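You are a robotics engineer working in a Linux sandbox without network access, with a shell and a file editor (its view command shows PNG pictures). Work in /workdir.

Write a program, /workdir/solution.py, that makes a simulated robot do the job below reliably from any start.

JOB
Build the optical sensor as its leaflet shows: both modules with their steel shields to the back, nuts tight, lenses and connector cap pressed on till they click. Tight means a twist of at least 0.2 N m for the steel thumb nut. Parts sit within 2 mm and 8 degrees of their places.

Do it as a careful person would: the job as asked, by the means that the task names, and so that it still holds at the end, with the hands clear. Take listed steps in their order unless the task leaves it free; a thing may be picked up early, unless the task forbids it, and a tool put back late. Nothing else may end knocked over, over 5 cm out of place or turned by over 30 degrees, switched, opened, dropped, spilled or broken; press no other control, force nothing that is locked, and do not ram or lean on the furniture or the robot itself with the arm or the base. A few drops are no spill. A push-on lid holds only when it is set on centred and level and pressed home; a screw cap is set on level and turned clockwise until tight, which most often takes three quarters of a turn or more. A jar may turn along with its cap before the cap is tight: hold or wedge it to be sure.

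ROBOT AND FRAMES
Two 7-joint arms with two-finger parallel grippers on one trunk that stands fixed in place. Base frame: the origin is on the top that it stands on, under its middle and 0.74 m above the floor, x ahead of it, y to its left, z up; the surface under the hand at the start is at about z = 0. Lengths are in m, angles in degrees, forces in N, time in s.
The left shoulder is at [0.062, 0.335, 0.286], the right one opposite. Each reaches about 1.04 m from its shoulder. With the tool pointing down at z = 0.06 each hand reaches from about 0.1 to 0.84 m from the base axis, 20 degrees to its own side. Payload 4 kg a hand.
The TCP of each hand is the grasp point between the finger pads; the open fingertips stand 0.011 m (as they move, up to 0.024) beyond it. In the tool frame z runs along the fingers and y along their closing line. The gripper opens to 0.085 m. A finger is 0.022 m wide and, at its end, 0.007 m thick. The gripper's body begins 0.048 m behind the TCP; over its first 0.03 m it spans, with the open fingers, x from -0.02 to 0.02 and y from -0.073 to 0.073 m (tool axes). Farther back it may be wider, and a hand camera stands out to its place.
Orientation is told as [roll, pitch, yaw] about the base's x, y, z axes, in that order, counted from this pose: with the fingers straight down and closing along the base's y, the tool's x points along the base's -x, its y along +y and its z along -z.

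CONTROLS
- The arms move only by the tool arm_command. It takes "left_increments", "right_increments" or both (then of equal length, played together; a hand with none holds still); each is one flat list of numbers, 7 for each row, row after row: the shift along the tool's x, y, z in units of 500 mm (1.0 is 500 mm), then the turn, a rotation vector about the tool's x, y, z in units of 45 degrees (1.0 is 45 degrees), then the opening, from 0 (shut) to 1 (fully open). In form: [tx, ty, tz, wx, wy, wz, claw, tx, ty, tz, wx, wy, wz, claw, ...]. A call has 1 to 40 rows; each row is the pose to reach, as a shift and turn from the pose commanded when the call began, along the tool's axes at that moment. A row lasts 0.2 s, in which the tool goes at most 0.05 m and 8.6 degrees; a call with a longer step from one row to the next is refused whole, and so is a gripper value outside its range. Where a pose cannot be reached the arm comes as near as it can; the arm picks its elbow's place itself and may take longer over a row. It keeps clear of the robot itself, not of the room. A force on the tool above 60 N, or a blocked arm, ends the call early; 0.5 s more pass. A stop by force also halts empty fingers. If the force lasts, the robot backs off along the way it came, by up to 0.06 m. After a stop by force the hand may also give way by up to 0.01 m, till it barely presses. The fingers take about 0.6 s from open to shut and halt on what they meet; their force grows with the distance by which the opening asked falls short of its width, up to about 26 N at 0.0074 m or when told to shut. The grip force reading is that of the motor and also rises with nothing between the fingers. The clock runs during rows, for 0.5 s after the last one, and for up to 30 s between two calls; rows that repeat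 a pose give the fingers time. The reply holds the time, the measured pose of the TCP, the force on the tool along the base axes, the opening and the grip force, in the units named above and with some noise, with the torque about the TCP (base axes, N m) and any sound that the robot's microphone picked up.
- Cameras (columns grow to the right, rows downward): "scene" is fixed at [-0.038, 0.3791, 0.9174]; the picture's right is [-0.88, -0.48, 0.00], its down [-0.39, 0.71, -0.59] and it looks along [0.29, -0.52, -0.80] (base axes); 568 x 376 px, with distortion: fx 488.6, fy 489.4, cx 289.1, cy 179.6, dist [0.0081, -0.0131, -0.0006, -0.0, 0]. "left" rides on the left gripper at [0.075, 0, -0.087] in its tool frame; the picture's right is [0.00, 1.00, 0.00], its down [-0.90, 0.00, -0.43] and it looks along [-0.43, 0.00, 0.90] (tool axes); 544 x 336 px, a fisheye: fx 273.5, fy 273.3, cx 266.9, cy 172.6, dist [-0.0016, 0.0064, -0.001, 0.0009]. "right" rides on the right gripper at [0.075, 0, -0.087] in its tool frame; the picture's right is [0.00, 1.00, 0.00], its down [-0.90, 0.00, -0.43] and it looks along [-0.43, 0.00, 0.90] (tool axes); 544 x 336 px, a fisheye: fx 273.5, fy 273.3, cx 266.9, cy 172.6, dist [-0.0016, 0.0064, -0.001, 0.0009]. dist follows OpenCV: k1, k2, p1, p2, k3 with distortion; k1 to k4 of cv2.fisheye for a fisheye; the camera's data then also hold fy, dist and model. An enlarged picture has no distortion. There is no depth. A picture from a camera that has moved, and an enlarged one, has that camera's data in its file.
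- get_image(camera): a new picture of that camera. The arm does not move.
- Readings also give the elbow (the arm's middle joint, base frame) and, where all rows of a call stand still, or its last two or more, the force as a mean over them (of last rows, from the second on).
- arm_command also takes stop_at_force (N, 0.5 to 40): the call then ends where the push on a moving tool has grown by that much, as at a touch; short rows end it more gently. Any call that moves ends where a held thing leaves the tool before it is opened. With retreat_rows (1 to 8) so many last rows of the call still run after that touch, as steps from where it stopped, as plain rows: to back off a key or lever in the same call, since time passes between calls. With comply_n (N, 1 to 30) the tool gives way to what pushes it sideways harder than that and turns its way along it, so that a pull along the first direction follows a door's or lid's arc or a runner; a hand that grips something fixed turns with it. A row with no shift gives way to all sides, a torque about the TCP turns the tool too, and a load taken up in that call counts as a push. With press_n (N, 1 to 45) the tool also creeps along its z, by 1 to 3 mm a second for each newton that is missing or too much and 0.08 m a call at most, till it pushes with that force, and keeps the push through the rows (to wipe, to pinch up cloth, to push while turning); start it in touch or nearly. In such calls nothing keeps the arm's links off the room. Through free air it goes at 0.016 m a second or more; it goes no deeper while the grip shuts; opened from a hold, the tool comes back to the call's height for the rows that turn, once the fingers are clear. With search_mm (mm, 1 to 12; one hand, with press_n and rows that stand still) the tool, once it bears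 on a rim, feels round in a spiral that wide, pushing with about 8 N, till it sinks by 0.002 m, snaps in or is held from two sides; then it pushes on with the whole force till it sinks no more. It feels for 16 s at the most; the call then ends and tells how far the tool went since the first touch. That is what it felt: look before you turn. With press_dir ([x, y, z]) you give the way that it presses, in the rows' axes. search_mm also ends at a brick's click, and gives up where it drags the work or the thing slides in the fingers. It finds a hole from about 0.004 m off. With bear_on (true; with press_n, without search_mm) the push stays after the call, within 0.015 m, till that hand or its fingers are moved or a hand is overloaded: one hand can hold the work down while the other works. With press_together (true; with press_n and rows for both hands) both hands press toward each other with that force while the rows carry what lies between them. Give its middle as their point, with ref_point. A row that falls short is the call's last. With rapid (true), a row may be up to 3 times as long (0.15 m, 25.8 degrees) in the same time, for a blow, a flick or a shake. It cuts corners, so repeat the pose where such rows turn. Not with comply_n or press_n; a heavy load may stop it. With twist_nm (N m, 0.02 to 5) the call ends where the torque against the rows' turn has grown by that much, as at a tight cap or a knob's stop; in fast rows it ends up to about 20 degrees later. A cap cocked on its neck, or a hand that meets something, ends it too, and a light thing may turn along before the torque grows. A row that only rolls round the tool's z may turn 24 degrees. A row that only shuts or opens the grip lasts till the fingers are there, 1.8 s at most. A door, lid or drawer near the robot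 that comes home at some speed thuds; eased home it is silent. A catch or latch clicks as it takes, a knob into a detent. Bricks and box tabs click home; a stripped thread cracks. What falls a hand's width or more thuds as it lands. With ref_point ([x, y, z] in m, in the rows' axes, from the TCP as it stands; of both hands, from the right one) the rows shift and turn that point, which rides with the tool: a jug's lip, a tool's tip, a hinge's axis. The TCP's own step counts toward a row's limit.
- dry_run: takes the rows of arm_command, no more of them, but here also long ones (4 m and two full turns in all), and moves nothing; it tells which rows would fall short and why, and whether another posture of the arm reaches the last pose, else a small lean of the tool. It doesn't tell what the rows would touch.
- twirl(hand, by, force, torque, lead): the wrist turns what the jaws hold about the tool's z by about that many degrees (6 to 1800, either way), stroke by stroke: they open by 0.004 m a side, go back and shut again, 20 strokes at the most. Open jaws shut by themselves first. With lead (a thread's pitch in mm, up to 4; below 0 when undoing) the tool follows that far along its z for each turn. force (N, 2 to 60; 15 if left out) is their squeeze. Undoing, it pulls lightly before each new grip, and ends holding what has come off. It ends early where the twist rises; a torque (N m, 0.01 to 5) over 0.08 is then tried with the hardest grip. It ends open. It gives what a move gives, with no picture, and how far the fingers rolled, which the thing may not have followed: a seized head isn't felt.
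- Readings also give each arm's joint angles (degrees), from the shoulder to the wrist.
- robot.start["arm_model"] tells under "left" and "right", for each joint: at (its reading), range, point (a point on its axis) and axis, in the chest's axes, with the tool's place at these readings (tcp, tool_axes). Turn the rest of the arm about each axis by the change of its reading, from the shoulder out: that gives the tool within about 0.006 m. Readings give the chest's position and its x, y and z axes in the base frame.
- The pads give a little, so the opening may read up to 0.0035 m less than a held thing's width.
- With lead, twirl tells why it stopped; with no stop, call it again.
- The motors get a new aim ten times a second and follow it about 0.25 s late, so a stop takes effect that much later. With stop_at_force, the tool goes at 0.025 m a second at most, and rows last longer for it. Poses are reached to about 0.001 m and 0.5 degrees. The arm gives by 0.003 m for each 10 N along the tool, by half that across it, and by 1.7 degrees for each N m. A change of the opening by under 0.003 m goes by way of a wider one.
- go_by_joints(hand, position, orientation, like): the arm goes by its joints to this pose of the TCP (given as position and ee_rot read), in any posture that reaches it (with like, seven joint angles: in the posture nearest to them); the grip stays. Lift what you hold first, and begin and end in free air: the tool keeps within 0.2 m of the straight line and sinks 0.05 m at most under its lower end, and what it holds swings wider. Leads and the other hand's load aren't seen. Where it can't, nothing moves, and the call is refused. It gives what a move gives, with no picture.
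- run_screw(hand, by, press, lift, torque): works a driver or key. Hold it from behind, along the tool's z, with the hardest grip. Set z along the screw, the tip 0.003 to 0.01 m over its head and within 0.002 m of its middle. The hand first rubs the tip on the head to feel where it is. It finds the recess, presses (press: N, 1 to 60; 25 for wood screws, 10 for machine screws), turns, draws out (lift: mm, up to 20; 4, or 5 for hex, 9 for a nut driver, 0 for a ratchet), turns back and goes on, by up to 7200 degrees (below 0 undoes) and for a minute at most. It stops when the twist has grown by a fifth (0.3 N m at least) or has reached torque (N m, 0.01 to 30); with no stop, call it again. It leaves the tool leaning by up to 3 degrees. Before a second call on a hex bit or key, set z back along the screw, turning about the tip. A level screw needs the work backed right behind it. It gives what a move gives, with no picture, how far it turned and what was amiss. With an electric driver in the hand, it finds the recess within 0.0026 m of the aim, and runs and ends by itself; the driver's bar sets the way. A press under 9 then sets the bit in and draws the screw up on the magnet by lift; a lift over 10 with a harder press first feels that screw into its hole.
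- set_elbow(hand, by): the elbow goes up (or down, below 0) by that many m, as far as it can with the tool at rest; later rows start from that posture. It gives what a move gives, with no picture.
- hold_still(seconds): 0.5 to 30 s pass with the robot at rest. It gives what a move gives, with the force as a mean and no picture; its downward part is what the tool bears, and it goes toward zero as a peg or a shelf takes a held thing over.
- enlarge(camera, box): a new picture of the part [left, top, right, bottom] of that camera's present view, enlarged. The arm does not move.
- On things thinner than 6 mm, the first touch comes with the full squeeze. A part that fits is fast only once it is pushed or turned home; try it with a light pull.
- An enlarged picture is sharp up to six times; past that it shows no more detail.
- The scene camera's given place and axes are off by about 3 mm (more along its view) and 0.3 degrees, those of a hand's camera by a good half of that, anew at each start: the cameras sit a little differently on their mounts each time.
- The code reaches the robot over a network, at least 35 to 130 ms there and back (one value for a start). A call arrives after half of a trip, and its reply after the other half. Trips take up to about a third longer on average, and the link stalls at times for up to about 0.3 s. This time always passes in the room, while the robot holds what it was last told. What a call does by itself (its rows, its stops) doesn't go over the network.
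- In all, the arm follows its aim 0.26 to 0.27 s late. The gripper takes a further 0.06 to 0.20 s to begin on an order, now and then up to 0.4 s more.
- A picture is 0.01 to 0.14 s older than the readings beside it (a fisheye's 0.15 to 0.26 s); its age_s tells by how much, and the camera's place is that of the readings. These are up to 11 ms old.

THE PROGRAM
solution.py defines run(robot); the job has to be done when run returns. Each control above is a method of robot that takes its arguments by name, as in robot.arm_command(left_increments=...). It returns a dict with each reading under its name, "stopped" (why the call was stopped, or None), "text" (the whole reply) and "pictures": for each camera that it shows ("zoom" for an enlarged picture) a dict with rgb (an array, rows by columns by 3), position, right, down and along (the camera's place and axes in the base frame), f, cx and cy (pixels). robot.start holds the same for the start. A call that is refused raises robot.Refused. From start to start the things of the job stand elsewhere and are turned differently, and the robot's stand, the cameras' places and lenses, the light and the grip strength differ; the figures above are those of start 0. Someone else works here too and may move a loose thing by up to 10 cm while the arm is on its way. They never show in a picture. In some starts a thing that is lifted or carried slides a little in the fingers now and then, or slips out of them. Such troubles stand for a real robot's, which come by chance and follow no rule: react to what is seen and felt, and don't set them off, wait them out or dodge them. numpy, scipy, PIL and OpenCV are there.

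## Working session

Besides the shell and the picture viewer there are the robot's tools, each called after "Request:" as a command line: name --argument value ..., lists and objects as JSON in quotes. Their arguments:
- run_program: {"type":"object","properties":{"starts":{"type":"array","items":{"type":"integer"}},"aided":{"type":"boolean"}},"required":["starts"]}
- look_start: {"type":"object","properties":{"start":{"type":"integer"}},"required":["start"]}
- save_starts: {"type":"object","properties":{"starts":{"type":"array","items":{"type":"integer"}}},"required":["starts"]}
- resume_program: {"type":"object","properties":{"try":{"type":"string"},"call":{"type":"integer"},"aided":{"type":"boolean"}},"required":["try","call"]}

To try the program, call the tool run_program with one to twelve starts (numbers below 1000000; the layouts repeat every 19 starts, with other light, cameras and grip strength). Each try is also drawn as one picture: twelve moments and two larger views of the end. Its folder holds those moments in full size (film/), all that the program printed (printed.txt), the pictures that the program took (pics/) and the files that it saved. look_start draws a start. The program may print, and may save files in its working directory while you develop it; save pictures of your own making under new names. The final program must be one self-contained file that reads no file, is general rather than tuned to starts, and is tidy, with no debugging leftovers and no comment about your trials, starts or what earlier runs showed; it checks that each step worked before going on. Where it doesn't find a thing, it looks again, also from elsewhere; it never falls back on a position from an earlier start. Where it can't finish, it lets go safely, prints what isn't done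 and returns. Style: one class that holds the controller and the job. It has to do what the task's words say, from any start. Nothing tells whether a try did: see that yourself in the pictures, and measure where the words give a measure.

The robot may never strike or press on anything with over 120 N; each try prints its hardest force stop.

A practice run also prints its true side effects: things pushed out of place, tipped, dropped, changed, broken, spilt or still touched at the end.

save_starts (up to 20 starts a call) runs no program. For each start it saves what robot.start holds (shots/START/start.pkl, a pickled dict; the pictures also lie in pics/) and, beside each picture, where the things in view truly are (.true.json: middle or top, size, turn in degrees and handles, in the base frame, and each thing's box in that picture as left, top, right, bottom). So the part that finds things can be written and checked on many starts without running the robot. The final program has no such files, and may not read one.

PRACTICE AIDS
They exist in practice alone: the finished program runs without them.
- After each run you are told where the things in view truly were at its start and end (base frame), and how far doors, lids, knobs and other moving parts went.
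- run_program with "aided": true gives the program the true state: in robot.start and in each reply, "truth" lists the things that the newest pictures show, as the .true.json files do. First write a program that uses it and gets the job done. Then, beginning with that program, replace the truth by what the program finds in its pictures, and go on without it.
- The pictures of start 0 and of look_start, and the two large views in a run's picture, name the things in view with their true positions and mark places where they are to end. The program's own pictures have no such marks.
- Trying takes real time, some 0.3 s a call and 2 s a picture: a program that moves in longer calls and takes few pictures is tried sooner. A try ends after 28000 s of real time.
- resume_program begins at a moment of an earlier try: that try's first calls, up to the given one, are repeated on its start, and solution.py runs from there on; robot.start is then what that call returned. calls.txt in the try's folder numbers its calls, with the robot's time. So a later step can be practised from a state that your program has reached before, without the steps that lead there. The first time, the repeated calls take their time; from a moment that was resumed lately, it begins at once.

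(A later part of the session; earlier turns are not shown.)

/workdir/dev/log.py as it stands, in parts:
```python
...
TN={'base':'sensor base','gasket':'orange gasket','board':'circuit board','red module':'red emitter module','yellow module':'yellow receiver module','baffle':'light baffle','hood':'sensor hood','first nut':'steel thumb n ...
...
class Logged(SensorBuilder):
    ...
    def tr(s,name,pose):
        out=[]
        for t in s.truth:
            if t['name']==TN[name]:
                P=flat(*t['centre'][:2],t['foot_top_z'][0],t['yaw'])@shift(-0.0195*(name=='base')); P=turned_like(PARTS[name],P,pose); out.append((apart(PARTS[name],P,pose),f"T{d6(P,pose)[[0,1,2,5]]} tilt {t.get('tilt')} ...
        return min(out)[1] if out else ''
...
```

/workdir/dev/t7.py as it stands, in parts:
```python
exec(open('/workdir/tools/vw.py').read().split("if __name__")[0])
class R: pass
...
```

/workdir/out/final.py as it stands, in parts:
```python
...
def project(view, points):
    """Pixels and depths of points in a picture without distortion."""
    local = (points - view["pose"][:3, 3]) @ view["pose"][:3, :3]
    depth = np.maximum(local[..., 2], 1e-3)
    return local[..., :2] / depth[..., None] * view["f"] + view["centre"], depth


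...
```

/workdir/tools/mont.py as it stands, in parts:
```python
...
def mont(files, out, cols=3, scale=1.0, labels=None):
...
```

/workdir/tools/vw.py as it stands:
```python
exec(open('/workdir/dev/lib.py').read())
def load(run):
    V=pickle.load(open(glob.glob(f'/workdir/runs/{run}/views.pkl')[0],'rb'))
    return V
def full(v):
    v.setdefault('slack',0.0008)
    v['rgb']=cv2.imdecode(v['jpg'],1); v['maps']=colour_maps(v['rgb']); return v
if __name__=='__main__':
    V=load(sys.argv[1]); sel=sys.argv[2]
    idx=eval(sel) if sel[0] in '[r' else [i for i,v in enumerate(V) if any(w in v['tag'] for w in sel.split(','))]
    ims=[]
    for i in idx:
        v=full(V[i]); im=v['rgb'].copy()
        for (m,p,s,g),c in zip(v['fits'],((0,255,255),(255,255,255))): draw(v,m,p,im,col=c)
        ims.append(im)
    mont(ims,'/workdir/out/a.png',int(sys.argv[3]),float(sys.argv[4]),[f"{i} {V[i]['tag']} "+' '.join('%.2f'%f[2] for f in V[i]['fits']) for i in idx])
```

View /workdir/out/a.png

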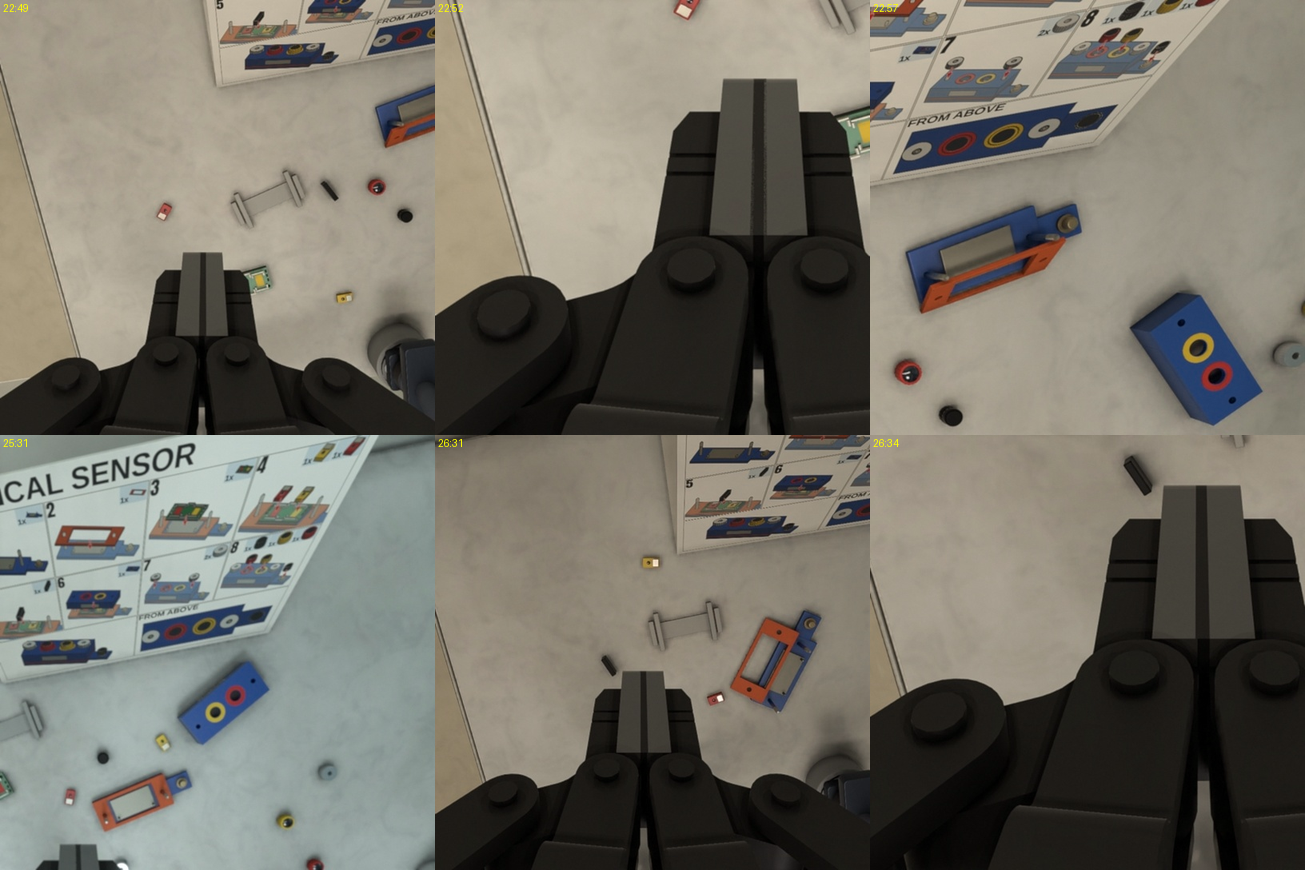

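Request:
run_program --starts '[0,2,3,4,5,7,8,9,10,11]' --aided true

```text
start 0: the program ran to its end; ended at 765 s after 411 calls; force stops 0; side effects: none; picture: runs/022_start0/film.png
truly, at the start (base frame, m): sensor base middle [0.372, -0.174, 0.028], turned -137.0 degrees; orange gasket middle [0.307, 0.025, 0.013], turned -100.0 degrees; circuit board middle [0.334, 0.237, 0.006], turned -51.0 degrees; light baffle middle [0.377, 0.128, 0.009], turned 164.0 degrees; sensor hood middle [0.459, -0.464, 0.015], turned -134.0 degrees; red emitter module middle [0.216, -0.102, 0.005], turned 159.0 degrees; yellow receiver module middle [0.103, 0.059, 0.005], turned 103.0 degrees; red lens barrel middle [0.232, -0.299, 0.009], turned -30.0 degrees; steel thumb nut middle [0.299, -0.425, 0.008], turned 6.0 degrees; yellow lens barrel middle [0.446, -0.294, 0.009], turned 39.0 degrees; steel thumb nut middle [0.153, -0.138, 0.008], turned 122.0 degrees; connector cap middle [0.18, -0.255, 0.009], turned 157.0 degrees; sensor leaflet middle [0.633, -0.108, 0.133], turned -90.0 degrees; gasket rest middle [0.307, 0.025, 0.005], turned -100.0 degrees
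truly, at the end (base frame, m): sensor base middle [0.372, -0.174, 0.028], turned -137.0 degrees; orange gasket middle [0.386, -0.16, 0.011], turned -137.0 degrees; circuit board middle [0.201, -0.017, 0.006], turned 90.0 degrees; light baffle middle [0.209, 0.067, 0.004], turned -30.0 degrees; sensor hood middle [0.398, 0.138, 0.015], turned -30.0 degrees; red emitter module middle [0.4, -0.076, 0.005], turned 0.0 degrees; yellow receiver module middle [0.435, -0.046, 0.008], turned -6.0 degrees; red lens barrel middle [0.219, -0.101, 0.009], turned 16.0 degrees; steel thumb nut middle [0.406, 0.085, 0.012], turned -86.0 degrees; yellow lens barrel middle [0.201, 0.15, 0.009], turned -10.0 degrees; steel thumb nut middle [0.274, -0.129, 0.008], turned -113.0 degrees; connector cap middle [0.266, 0.124, 0.009], turned -84.0 degrees

start 2: the program ran to its end; ended at 673 s after 364 calls; force stops 0; side effects: none; picture: runs/022_start2/film.png
truly, at the start (base frame, m): sensor base middle [0.378, -0.415, 0.028], turned -45.0 degrees; orange gasket middle [0.46, 0.095, 0.013], turned -117.0 degrees; circuit board middle [0.169, 0.014, 0.006], turned 93.0 degrees; light baffle middle [0.379, -0.064, 0.009], turned 54.0 degrees; sensor hood middle [0.456, -0.2, 0.015], turned 111.0 degrees; red emitter module middle [0.353, -0.147, 0.005], turned -162.0 degrees; yellow receiver module middle [0.115, 0.233, 0.005], turned 162.0 degrees; red lens barrel middle [0.164, -0.283, 0.009], turned 69.0 degrees; steel thumb nut middle [0.242, -0.544, 0.008], turned -68.0 degrees; yellow lens barrel middle [0.184, -0.234, 0.009], turned 145.0 degrees; steel thumb nut middle [0.309, -0.218, 0.008], turned 15.0 degrees; connector cap middle [0.459,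 -0.07, 0.009], turned 149.0 degrees; sensor leaflet middle [0.635, -0.104, 0.133], turned -90.0 degrees; gasket rest middle [0.46, 0.095, 0.005], turned -117.0 degrees
truly, at the end (base frame, m): sensor base middle [0.378, -0.415, 0.028], turned -45.0 degrees; orange gasket middle [0.486, -0.21, 0.033], turned 178.0 degrees; circuit board middle [0.322, -0.04, 0.006], turned 120.0 degrees; light baffle middle [0.379, -0.064, 0.009], turned 54.0 degrees; sensor hood middle [0.456, -0.2, 0.015], turned 111.0 degrees; red emitter module middle [0.269, 0.003, 0.013], turned 120.0 degrees; yellow receiver module middle [0.369, 0.003, 0.008], turned -11.0 degrees; red lens barrel middle [0.228, -0.079, 0.009], turned -65.0 degrees; steel thumb nut middle [0.108, -0.119, 0.012], turned -127.0 degrees; yellow lens barrel middle [0.138, -0.012, 0.009], turned 35.0 degrees; steel thumb nut middle [0.354, 0.052, 0.012], turned 76.0 degrees; connector cap middle [0.21, 0.053, 0.009], turned 48.0 degrees
Setback: the gasket has left the fingers
Setback: no hand can get at the gasket
Setback: the fingers met something on the way to the hood
Setback: the fingers met something on the way to the hood

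start 3: the program ran to its end; ended at 826 s after 424 calls; force stops 0; side effects: none; picture: runs/022_start3/film.png
truly, at the start (base frame, m): sensor base middle [0.41, -0.082, 0.028], turned -79.0 degrees; orange gasket middle [0.307, 0.185, 0.013], turned -75.0 degrees; circuit board middle [0.171, 0.236, 0.006], turned -83.0 degrees; light baffle middle [0.306, 0.088, 0.009], turned 120.0 degrees; sensor hood middle [0.265, -0.274, 0.015], turned 31.0 degrees; red emitter module middle [0.315, 0.351, 0.005], turned 51.0 degrees; yellow receiver module middle [0.116, 0.08, 0.005], turned -179.0 degrees; red lens barrel middle [0.3, 0.015, 0.009], turned 169.0 degrees; steel thumb nut middle [0.354, -0.479, 0.008], turned 10.0 degrees; yellow lens barrel middle [0.296, -0.402, 0.009], turned -82.0 degrees; steel thumb nut middle [0.252, -0.375, 0.008], turned -4.0 degrees; connector cap middle [0.245, -0.027, 0.009], turned 63.0 degrees; sensor leaflet middle [0.587, 0.027, 0.133], turned -90.0 degrees; gasket rest middle [0.307, 0.185, 0.005], turned -75.0 degrees
truly, at the end (base frame, m): sensor base middle [0.41, -0.082, 0.028], turned -79.0 degrees; orange gasket middle [0.406, -0.063, 0.011], turned -79.0 degrees; circuit board middle [0.406, -0.063, 0.018], turned -79.0 degrees; light baffle middle [0.359, 0.001, 0.008], turned 130.0 degrees; sensor hood middle [0.261, 0.084, 0.015], turned -166.0 degrees; red emitter module middle [0.402, -0.044, 0.025], turned -79.0 degrees; yellow receiver module middle [0.32, -0.113, 0.005], turned -180.0 degrees; red lens barrel middle [0.305, -0.051, 0.009], turned 133.0 degrees; steel thumb nut middle [0.222, -0.1, 0.008], turned 88.0 degrees; yellow lens barrel middle [0.414, 0.113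, 0.009], turned -33.0 degrees; steel thumb nut middle [0.474, -0.004, 0.012], turned -67.0 degrees; connector cap middle [0.208, -0.064, 0.009], turned -135.0 degrees

start 4: the program ran to its end; ended at 718 s after 402 calls; force stops 0; side effects: none; picture: runs/022_start4/film.png
truly, at the start (base frame, m): sensor base middle [0.429, -0.176, 0.028], turned 119.0 degrees; orange gasket middle [0.396, 0.025, 0.013], turned -90.0 degrees; circuit board middle [0.481, 0.097, 0.006], turned -109.0 degrees; light baffle middle [0.307, 0.131, 0.009], turned 58.0 degrees; sensor hood middle [0.112, -0.152, 0.015], turned 41.0 degrees; red emitter module middle [0.223, -0.102, 0.005], turned 122.0 degrees; yellow receiver module middle [0.117, 0.105, 0.005], turned 83.0 degrees; red lens barrel middle [0.506, -0.42, 0.009], turned -173.0 degrees; steel thumb nut middle [0.405, -0.466, 0.008], turned -112.0 degrees; yellow lens barrel middle [0.24, -0.3, 0.009], turned 83.0 degrees; steel thumb nut middle [0.27, -0.243, 0.008], turned -96.0 degrees; connector cap middle [0.269, -0.148, 0.009], turned -122.0 degrees; sensor leaflet middle [0.632, -0.149, 0.133], turned -90.0 degrees; gasket rest middle [0.396, 0.025, 0.005], turned -90.0 degrees
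truly, at the end (base frame, m): sensor base middle [0.429, -0.176, 0.028], turned 119.0 degrees; orange gasket middle [0.437, -0.193, 0.011], turned -61.0 degrees; circuit board middle [0.438, -0.193, 0.018], turned 119.0 degrees; light baffle middle [0.312, -0.078, 0.009], turned 0.0 degrees; sensor hood middle [0.272, 0.07, 0.015], turned 71.0 degrees; red emitter module middle [0.448, -0.21, 0.025], turned 118.0 degrees; yellow receiver module middle [0.427, -0.167, 0.029], turned 119.0 degrees; red lens barrel middle [0.23, -0.075, 0.012], turned -167.0 degrees; steel thumb nut middle [0.221, -0.098, 0.012], turned 0.0 degrees; yellow lens barrel middle [0.219, -0.018, 0.009], turned 59.0 degrees; steel thumb nut middle [0.298, 0.0, 0.008], turned -107.0 degrees; connector cap middle [0.151, -0.06, 0.009], turned 134.0 degrees

start 5: the program ran to its end; ended at 777 s after 432 calls; force stops 0; side effects: none; picture: runs/022_start5/film.png
truly, at the start (base frame, m): sensor base middle [0.419, -0.191, 0.028], turned 177.0 degrees; orange gasket middle [0.398, 0.018, 0.013], turned -55.0 degrees; circuit board middle [0.514, 0.147, 0.006], turned -144.0 degrees; light baffle middle [0.375, -0.105, 0.009], turned 46.0 degrees; sensor hood middle [0.198, -0.355, 0.015], turned 74.0 degrees; red emitter module middle [0.153, 0.087, 0.005], turned 38.0 degrees; yellow receiver module middle [0.239, 0.14, 0.005], turned 148.0 degrees; red lens barrel middle [0.315, -0.274, 0.009], turned -106.0 degrees; steel thumb nut middle [0.495, -0.11, 0.008], turned -152.0 degrees; yellow lens barrel middle [0.431, -0.296, 0.009], turned -151.0 degrees; steel thumb nut middle [0.388, -0.542, 0.008], turned -2.0 degrees; connector cap middle [0.375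, -0.274, 0.009], turned 155.0 degrees; gasket rest middle [0.398, 0.018, 0.005], turned -55.0 degrees; sensor leaflet middle [0.63, -0.157, 0.133], turned -88.0 degrees
truly, at the end (base frame, m): sensor base middle [0.419, -0.191, 0.028], turned 177.0 degrees; orange gasket middle [0.438, -0.192, 0.011], turned -3.0 degrees; circuit board middle [0.438, -0.192, 0.018], turned 176.0 degrees; light baffle middle [0.438, -0.192, 0.029], turned -4.0 degrees; sensor hood middle [0.324, -0.035, 0.015], turned -66.0 degrees; red emitter module middle [0.457, -0.194, 0.025], turned 177.0 degrees; yellow receiver module middle [0.419, -0.191, 0.025], turned 177.0 degrees; red lens barrel middle [0.317, 0.1, 0.012], turned -91.0 degrees; steel thumb nut middle [0.206, -0.122, 0.008], turned 144.0 degrees; yellow lens barrel middle [0.189, -0.041, 0.012], turned 171.0 degrees; steel thumb nut middle [0.288, -0.118, 0.008], turned 82.0 degrees; connector cap middle [0.204, 0.038, 0.009], turned 104.0 degrees
Setback: the red module isn't where it was

start 7: the program ran to its end; ended at 878 s after 488 calls; force stops 0; side effects: none; picture: runs/022_start7/film.png
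truly, at the start (base frame, m): sensor base middle [0.234, 0.059, 0.028], turned -32.0 degrees; orange gasket middle [0.319, 0.214, 0.013], turned -88.0 degrees; circuit board middle [0.164, 0.309, 0.006], turned -154.0 degrees; light baffle middle [0.277, 0.345, 0.009], turned 112.0 degrees; sensor hood middle [0.295, -0.366, 0.015], turned 28.0 degrees; red emitter module middle [0.19, 0.183, 0.005], turned -168.0 degrees; yellow receiver module middle [0.427, 0.25, 0.005], turned 170.0 degrees; red lens barrel middle [0.278, -0.213, 0.009], turned 15.0 degrees; steel thumb nut middle [0.181, -0.323, 0.008], turned -173.0 degrees; yellow lens barrel middle [0.249, -0.105, 0.009], turned -9.0 degrees; steel thumb nut middle [0.205, -0.454, 0.008], turned 121.0 degrees; connector cap middle [0.386, -0.276, 0.009], turned 164.0 degrees; sensor leaflet middle [0.524, -0.002, 0.133], turned -91.0 degrees; gasket rest middle [0.319, 0.214, 0.005], turned -88.0 degrees
truly, at the end (base frame, m): sensor base middle [0.234, 0.059, 0.028], turned -33.0 degrees; orange gasket middle [0.218, 0.069, 0.011], turned -33.0 degrees; circuit board middle [0.218, 0.07, 0.018], turned -33.0 degrees; sensor hood middle [0.218, 0.069, 0.028], turned -33.0 degrees; red emitter module middle [0.202, 0.08, 0.025], turned -33.0 degrees; yellow receiver module middle [0.234, 0.059, 0.025], turned -32.0 degrees; red lens barrel middle [0.282, -0.041, 0.009], turned 83.0 degrees; steel thumb nut middle [0.38, -0.016, 0.012], turned 60.0 degrees; yellow lens barrel middle [0.18, -0.035, 0.009], turned 28.0 degrees; steel thumb nut middle [0.392, -0.097, 0.008], turned 4.0 degrees; connector cap middle [0.418, 0.126, 0.01], turned -24.0 degrees

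start 8: the program ran to its end; ended at 665 s after 413 calls; force stops 0; side effects: none; picture: runs/022_start8/film.png
truly, at the start (base frame, m): sensor base middle [0.415, -0.208, 0.028], turned -23.0 degrees; orange gasket middle [0.401, 0.016, 0.013], turned -73.0 degrees; circuit board middle [0.304, -0.076, 0.006], turned 73.0 degrees; light baffle middle [0.203, -0.091, 0.009], turned -66.0 degrees; sensor hood middle [0.236, -0.307, 0.015], turned 26.0 degrees; red emitter module middle [0.436, -0.096, 0.005], turned -54.0 degrees; yellow receiver module middle [0.149, 0.093, 0.005], turned -28.0 degrees; red lens barrel middle [0.443, -0.522, 0.009], turned -126.0 degrees; steel thumb nut middle [0.247, -0.159, 0.008], turned -102.0 degrees; yellow lens barrel middle [0.216, -0.428, 0.009], turned 30.0 degrees; steel thumb nut middle [0.318, -0.494, 0.008], turned -142.0 degrees; connector cap middle [0.121, -0.103, 0.009], turned 161.0 degrees; sensor leaflet middle [0.626, -0.171, 0.133], turned -91.0 degrees; gasket rest middle [0.401, 0.016, 0.005], turned -73.0 degrees
truly, at the end (base frame, m): sensor base middle [0.415, -0.208, 0.028], turned -23.0 degrees; orange gasket middle [0.397, -0.2, 0.011], turned -23.0 degrees; sensor hood middle [0.397, -0.201, 0.028], turned -24.0 degrees; red lens barrel middle [0.261, 0.0, 0.009], turned -51.0 degrees; steel thumb nut middle [0.361, -0.168, 0.051], turned -68.0 degrees; yellow lens barrel middle [0.306, 0.01, 0.009], turned -10.0 degrees; steel thumb nut middle [0.373, 0.025, 0.012], turned 3.0 degrees; connector cap middle [0.295, -0.011, 0.012], turned -152.0 degrees

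start 9: the program ran to its end; ended at 735 s after 486 calls; force stops 0; side effects: none; picture: runs/022_start9/film.png
truly, at the start (base frame, m): sensor base middle [0.251, -0.194, 0.028], turned -94.0 degrees; orange gasket middle [0.299, 0.202, 0.013], turned -82.0 degrees; circuit board middle [0.413, 0.175, 0.006], turned 70.0 degrees; light baffle middle [0.324, -0.155, 0.009], turned 133.0 degrees; sensor hood middle [0.468, -0.035, 0.015], turned -95.0 degrees; red emitter module middle [0.227, -0.043, 0.005], turned 120.0 degrees; yellow receiver module middle [0.193, 0.309, 0.005], turned 108.0 degrees; red lens barrel middle [0.354, -0.099, 0.009], turned 148.0 degrees; steel thumb nut middle [0.471, 0.077, 0.008], turned -160.0 degrees; yellow lens barrel middle [0.427, -0.272, 0.009], turned -149.0 degrees; steel thumb nut middle [0.358, 0.026, 0.008], turned 136.0 degrees; connector cap middle [0.391, -0.145, 0.009], turned -175.0 degrees; sensor leaflet middle [0.632, 0.051, 0.133], turned -90.0 degrees; gasket rest middle [0.299, 0.202, 0.005], turned -82.0 degrees
truly, at the end (base frame, m): sensor base middle [0.251, -0.194, 0.028], turned -94.0 degrees; orange gasket middle [0.252, -0.175, 0.011], turned -94.0 degrees; sensor hood middle [0.253, -0.175, 0.028], turned -94.0 degrees; red lens barrel middle [0.276, 0.019, 0.009], turned 32.0 degrees; steel thumb nut middle [0.26, -0.04, 0.008], turned -88.0 degrees; yellow lens barrel middle [0.417, -0.04, 0.012], turned 69.0 degrees; steel thumb nut middle [0.256, -0.123, 0.056], turned 112.0 degrees; connector cap middle [0.364, 0.042, 0.009], turned -153.0 degrees
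Setback: the first nut doesn't show in its place
Setback: the first nut doesn't go in
Setback: the second nut isn't where it was
Setback: the second nut isn't where it was

start 10: the program ran to its end; ended at 768 s after 504 calls; force stops 0; side effects: none; picture: runs/022_start10/film.png
truly, at the start (base frame, m): sensor base middle [0.351, 0.061, 0.028], turned -146.0 degrees; orange gasket middle [0.404, 0.218, 0.013], turned -100.0 degrees; circuit board middle [0.26, 0.472, 0.006], turned 136.0 degrees; light baffle middle [0.097, 0.024, 0.009], turned -175.0 degrees; sensor hood middle [0.39, -0.233, 0.015], turned -93.0 degrees; red emitter module middle [0.19, 0.139, 0.005], turned 126.0 degrees; yellow receiver module middle [0.216, 0.396, 0.005], turned -41.0 degrees; red lens barrel middle [0.207, 0.033, 0.009], turned -171.0 degrees; steel thumb nut middle [0.376, -0.113, 0.008], turned -90.0 degrees; yellow lens barrel middle [0.402, -0.342, 0.009], turned -65.0 degrees; steel thumb nut middle [0.112, -0.063, 0.008], turned -140.0 degrees; connector cap middle [0.286, -0.076, 0.009], turned 140.0 degrees; sensor leaflet middle [0.567, 0.059, 0.133], turned -93.0 degrees; gasket rest middle [0.404, 0.218, 0.005], turned -100.0 degrees
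truly, at the end (base frame, m): sensor base middle [0.351, 0.061, 0.028], turned -146.0 degrees; orange gasket middle [0.368, 0.071, 0.011], turned -146.0 degrees; circuit board middle [0.367, 0.072, 0.018], turned -146.0 degrees; sensor hood middle [0.368, 0.072, 0.028], turned -146.0 degrees; red emitter module middle [0.383, 0.082, 0.025], turned -146.0 degrees; yellow receiver module middle [0.351, 0.062, 0.025], turned -146.0 degrees; red lens barrel middle [0.204, -0.03, 0.009], turned 167.0 degrees; steel thumb nut middle [0.3, 0.14, 0.008], turned 81.0 degrees; yellow lens barrel middle [0.354, -0.04, 0.009], turned -52.0 degrees; steel thumb nut middle [0.41, 0.101, 0.056], turned -111.0 degrees; connector cap middle [0.249, -0.016, 0.01], turned -165.0 degrees
Setback: the first nut doesn't show in its place
Setback: the first nut doesn't go in
Setback: the second nut isn't where it was
Setback: the second nut isn't where it was

start 11: the program ran to its end; ended at 666 s after 481 calls; force stops 0; side effects: none; picture: runs/022_start11/film.png
truly, at the start (base frame, m): sensor base middle [0.433, -0.163, 0.028], turned -2.0 degrees; orange gasket middle [0.419, 0.057, 0.013], turned -90.0 degrees; circuit board middle [0.376, -0.064, 0.006], turned 62.0 degrees; light baffle middle [0.426, 0.213, 0.009], turned -57.0 degrees; sensor hood middle [0.304, -0.496, 0.015], turned 18.0 degrees; red emitter module middle [0.343, -0.258, 0.005], turned -122.0 degrees; yellow receiver module middle [0.274, 0.196, 0.005], turned 148.0 degrees; red lens barrel middle [0.412, -0.314, 0.009], turned 165.0 degrees; steel thumb nut middle [0.386, -0.408, 0.008], turned -122.0 degrees; yellow lens barrel middle [0.243, -0.374, 0.009], turned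 166.0 degrees; steel thumb nut middle [0.351, 0.019, 0.008], turned -7.0 degrees; connector cap middle [0.309, -0.317, 0.009], turned 52.0 degrees; sensor leaflet middle [0.632, -0.149, 0.133], turned -90.0 degrees; gasket rest middle [0.419, 0.057, 0.005], turned -90.0 degrees
truly, at the end (base frame, m): sensor base middle [0.433, -0.163, 0.028], turned -2.0 degrees; orange gasket middle [0.413, -0.162, 0.011], turned 178.0 degrees; sensor hood middle [0.414, -0.161, 0.028], turned -3.0 degrees; red lens barrel middle [0.309, -0.016, 0.009], turned -143.0 degrees; steel thumb nut middle [0.281, -0.16, 0.008], turned -98.0 degrees; yellow lens barrel middle [0.337, 0.093, 0.009], turned 70.0 degrees; steel thumb nut middle [0.362, -0.16, 0.056], turned -27.0 degrees; connector cap middle [0.186, 0.046, 0.009], turned 145.0 degrees
Setback: the first nut doesn't show in its place
Setback: the first nut doesn't go in
Setback: the second nut isn't where it was
Setback: the second nut isn't where it was
```

```bash
cd /workdir && cat > dev/cases.py <<'E'
exec(open('/workdir/tools/vw.py').read().split("if __name__")[0])
def cases(run='022'):
    out=[]
    for d in sorted(glob.glob(f'/workdir/runs/{run}_*'),key=lambda d:int(d.split('start')[1])):
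        V=load(d.split('/')[-1]); s=int(d.split('start')[1])
        for c in pickle.load(open(d+'/cases.pkl','rb')):
            if not c['views']: continue
            c['V']=[V[i] for i in c['views']]; c['s']=s
            T=[t for v in c['V'] for t in v['truth'] if t['name']==TN[c['name']]]
            if not T: continue
            c['t']=min(T,key=lambda t:np.linalg.norm(np.array(t['centre'][:2])-c['point'][:2])); out.append(c)
    return out
def crop(v,p,r):
    u,d=project(v,np.array(p)); k=r*v['f']/d; im=cv2.imdecode(v['jpg'],1) if 'im' not in v else v['im']
    M=np.float32([[60/k,0,60-u[0]*60/k],[0,60/k,60-u[1]*60/k]]); return cv2.warpAffine(im,M*np.float32(1.3),(156,156),flags=cv2.INTER_CUBIC)
if __name__=='__main__':
    C=cases()
    for i,c in enumerate(C): print(i,c['s'],c['name'][:10].replace(' ','_'),c['t']['tilt'],int(c['t']['foot_top_z'][0]*1000),end=' | ')
    print(len(C)); 
    sel=[i for i,c in enumerate(C) if c['t']['tilt']>8 and any(w in c['name'] for w in sys.argv[1].split(','))][:16]
    ims=[];lab=[]
    for i in sel:
        for v in (C[i]['V']*2)[:4]: ims.append(crop(v,C[i]['t']['centre'],0.022)); lab.append(f"{i} {C[i]['name'][-6:]} {C[i]['t']['tilt']}")
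    mont(ims,'/workdir/out/a.png',8,1.0,lab)
E
python3 dev/cases.py nut
```

```text
0 0 gasket 0 8 | 1 0 board 0 0 | 2 0 red_module 180 0 | 3 0 yellow_mod 90 0 | 4 0 baffle 90 0 | 5 0 hood 0 0 | 6 0 first_nut 90 -4 | 7 0 second_nut 0 0 | 8 0 red_lens 0 0 | 9 0 yellow_len 180 0 | 10 0 cap 180 0 | 11 2 board 0 0 | 12 2 red_module 90 0 | 13 2 yellow_mod 90 0 | 14 2 first_nut 90 -4 | 15 2 second_nut 90 -5 | 16 2 red_lens 180 0 | 17 2 yellow_len 180 0 | 18 2 cap 180 0 | 19 3 red_module 0 20 | 20 3 yellow_mod 180 0 | 21 3 baffle 51 0 | 22 3 hood 0 0 | 23 3 first_nut 0 0 | 24 3 second_nut 90 -4 | 25 3 red_lens 0 0 | 26 3 yellow_len 180 0 | 27 3 cap 180 0 | 28 4 yellow_mod 0 24 | 29 4 baffle 180 0 | 30 4 hood 0 0 | 31 4 first_nut 0 0 | 32 4 second_nut 90 -4 | 33 4 red_lens 90 -5 | 34 4 yellow_len 180 0 | 35 4 cap 180 0 | 36 5 baffle 0 20 | 37 5 hood 0 0 | 38 5 first_nut 0 0 | 39 5 second_nut 0 0 | 40 5 red_lens 90 -2 | 41 5 yellow_len 90 -3 | 42 5 cap 180 0 | 43 7 hood 0 13 | 44 7 first_nut 180 0 | 45 7 second_nut 90 0 | 46 7 red_lens 180 0 | 47 7 yellow_len 0 0 | 48 7 cap 90 -4 | 49 8 first_nut 0 43 | 50 8 second_nut 90 -5 | 51 8 red_lens 0 0 | 52 8 yellow_len 180 0 | 53 8 cap 147 -3 | 54 9 red_lens 180 0 | 55 9 yellow_len 90 -4 | 56 9 cap 0 0 | 57 10 red_lens 0 0 | 58 10 yellow_len 0 0 | 59 10 cap 90 -3 | 60 11 red_lens 0 0 | 61 11 yellow_len 180 0 | 62 11 cap 180 0 | 63
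```

View /workdir/out/a.png

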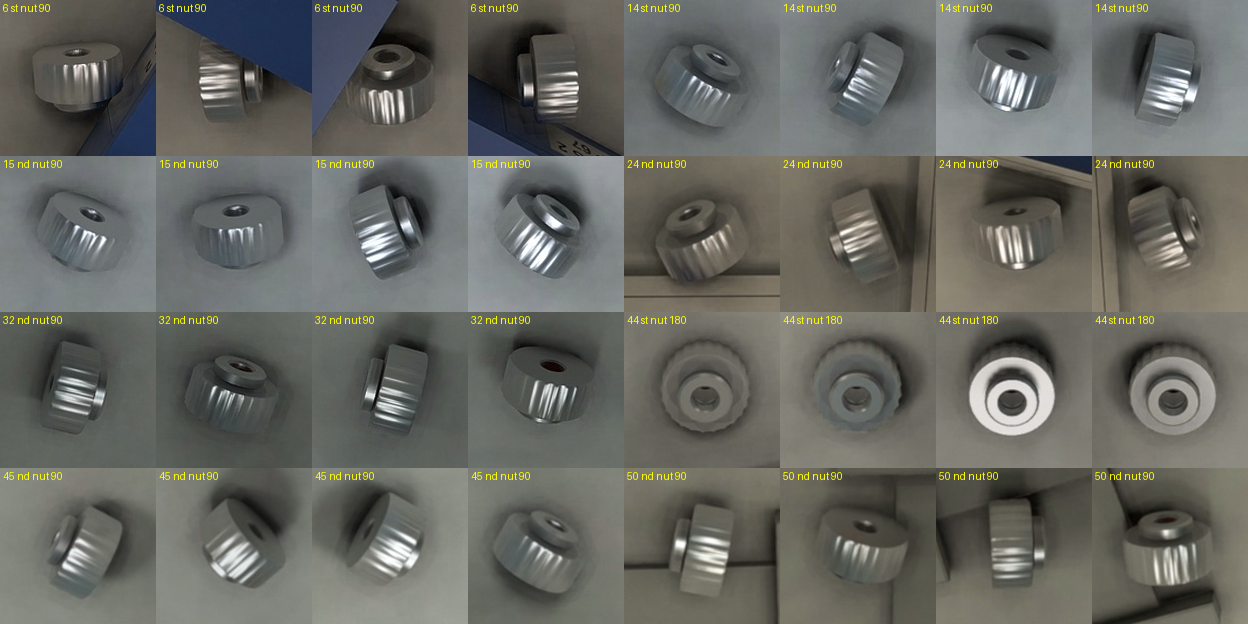

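```bash
cd /workdir && cat > /tmp/v.py <<'E'
__name__='x'
exec(open('/workdir/dev/cases.py').read())
C=cases(); ims=[];lab=[]
for i in eval(sys.argv[1]):
    for v in (C[i]['V']*2)[:4]: ims.append(crop(v,C[i]['t']['centre'],float(sys.argv[2]))); lab.append(f"{i} {C[i]['name'][-6:]} {C[i]['t']['tilt']}")
mont(ims,'/workdir/out/a.png',8,1.0,lab)
E
python3 /tmp/v.py "[2,20,3,12,4,29,21,36,9,16,33,41,10,35,48,56]" 0.022
```

```text
(no output)
```

View /workdir/out/a.png

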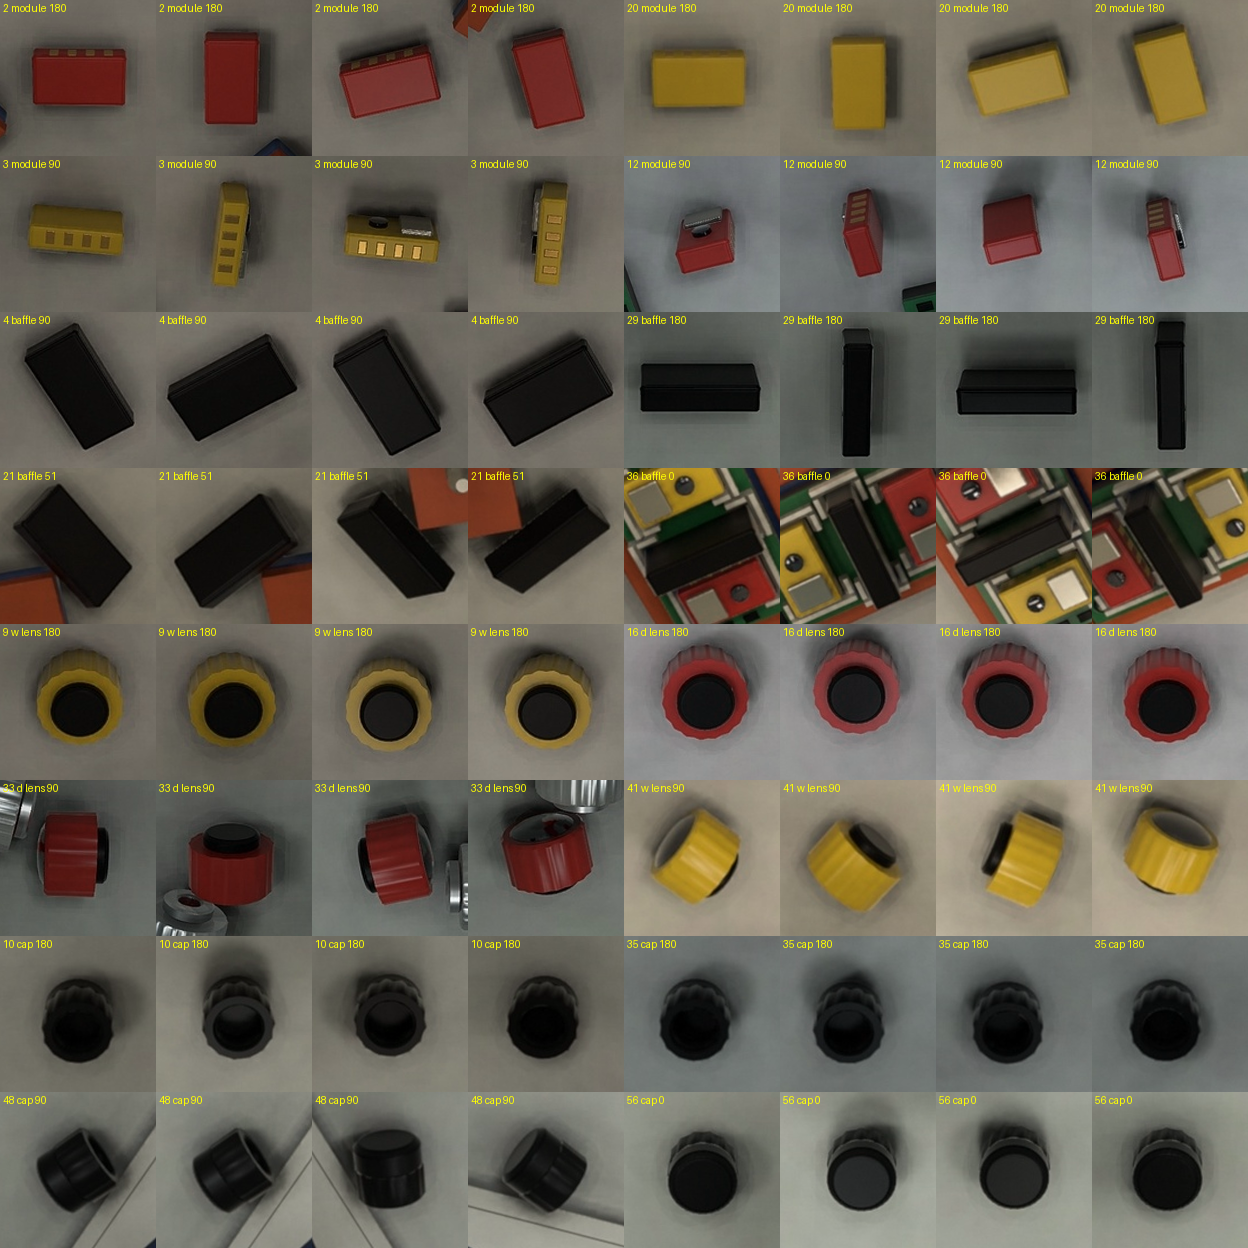

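```bash
cd /workdir && cp -r src out/src_before_recovery && cat > /tmp/v.py <<'E'
__name__='x'
exec(open('/workdir/dev/cases.py').read())
C=cases(); ims=[];lab=[]
def big(v,p,r):
    u,d=project(v,np.array(p)); k=r*v['f']/d; im=cv2.imdecode(v['jpg'],1)
    M=np.float32([[150/k,0,150-u[0]*150/k],[0,150/k,150-u[1]*150/k]]); im=cv2.warpAffine(im,M,(300,300),flags=cv2.INTER_CUBIC)
    return np.uint8(np.clip((im/120.)**0.6*255,0,255))
for i in (4,29):
    for v in C[i]['V']: ims.append(big(v,C[i]['t']['centre'],0.021)); lab.append(f"{i} {C[i]['t']['tilt']}")
for s in (0,3,5,7):
    V=load(f'022_start{s}'); v=[v for v in V if v['tag']=='spot baffle'][0]; t=[t for t in v['truth'] if t['name']=='light baffle'][0]
    ims.append(big(v,t['centre'],0.021)); lab.append(f'upright {s}')
mont(ims,'/workdir/out/a.png',4,1.0,lab)
E
python3 /tmp/v.py
```

```text
(no output)
```

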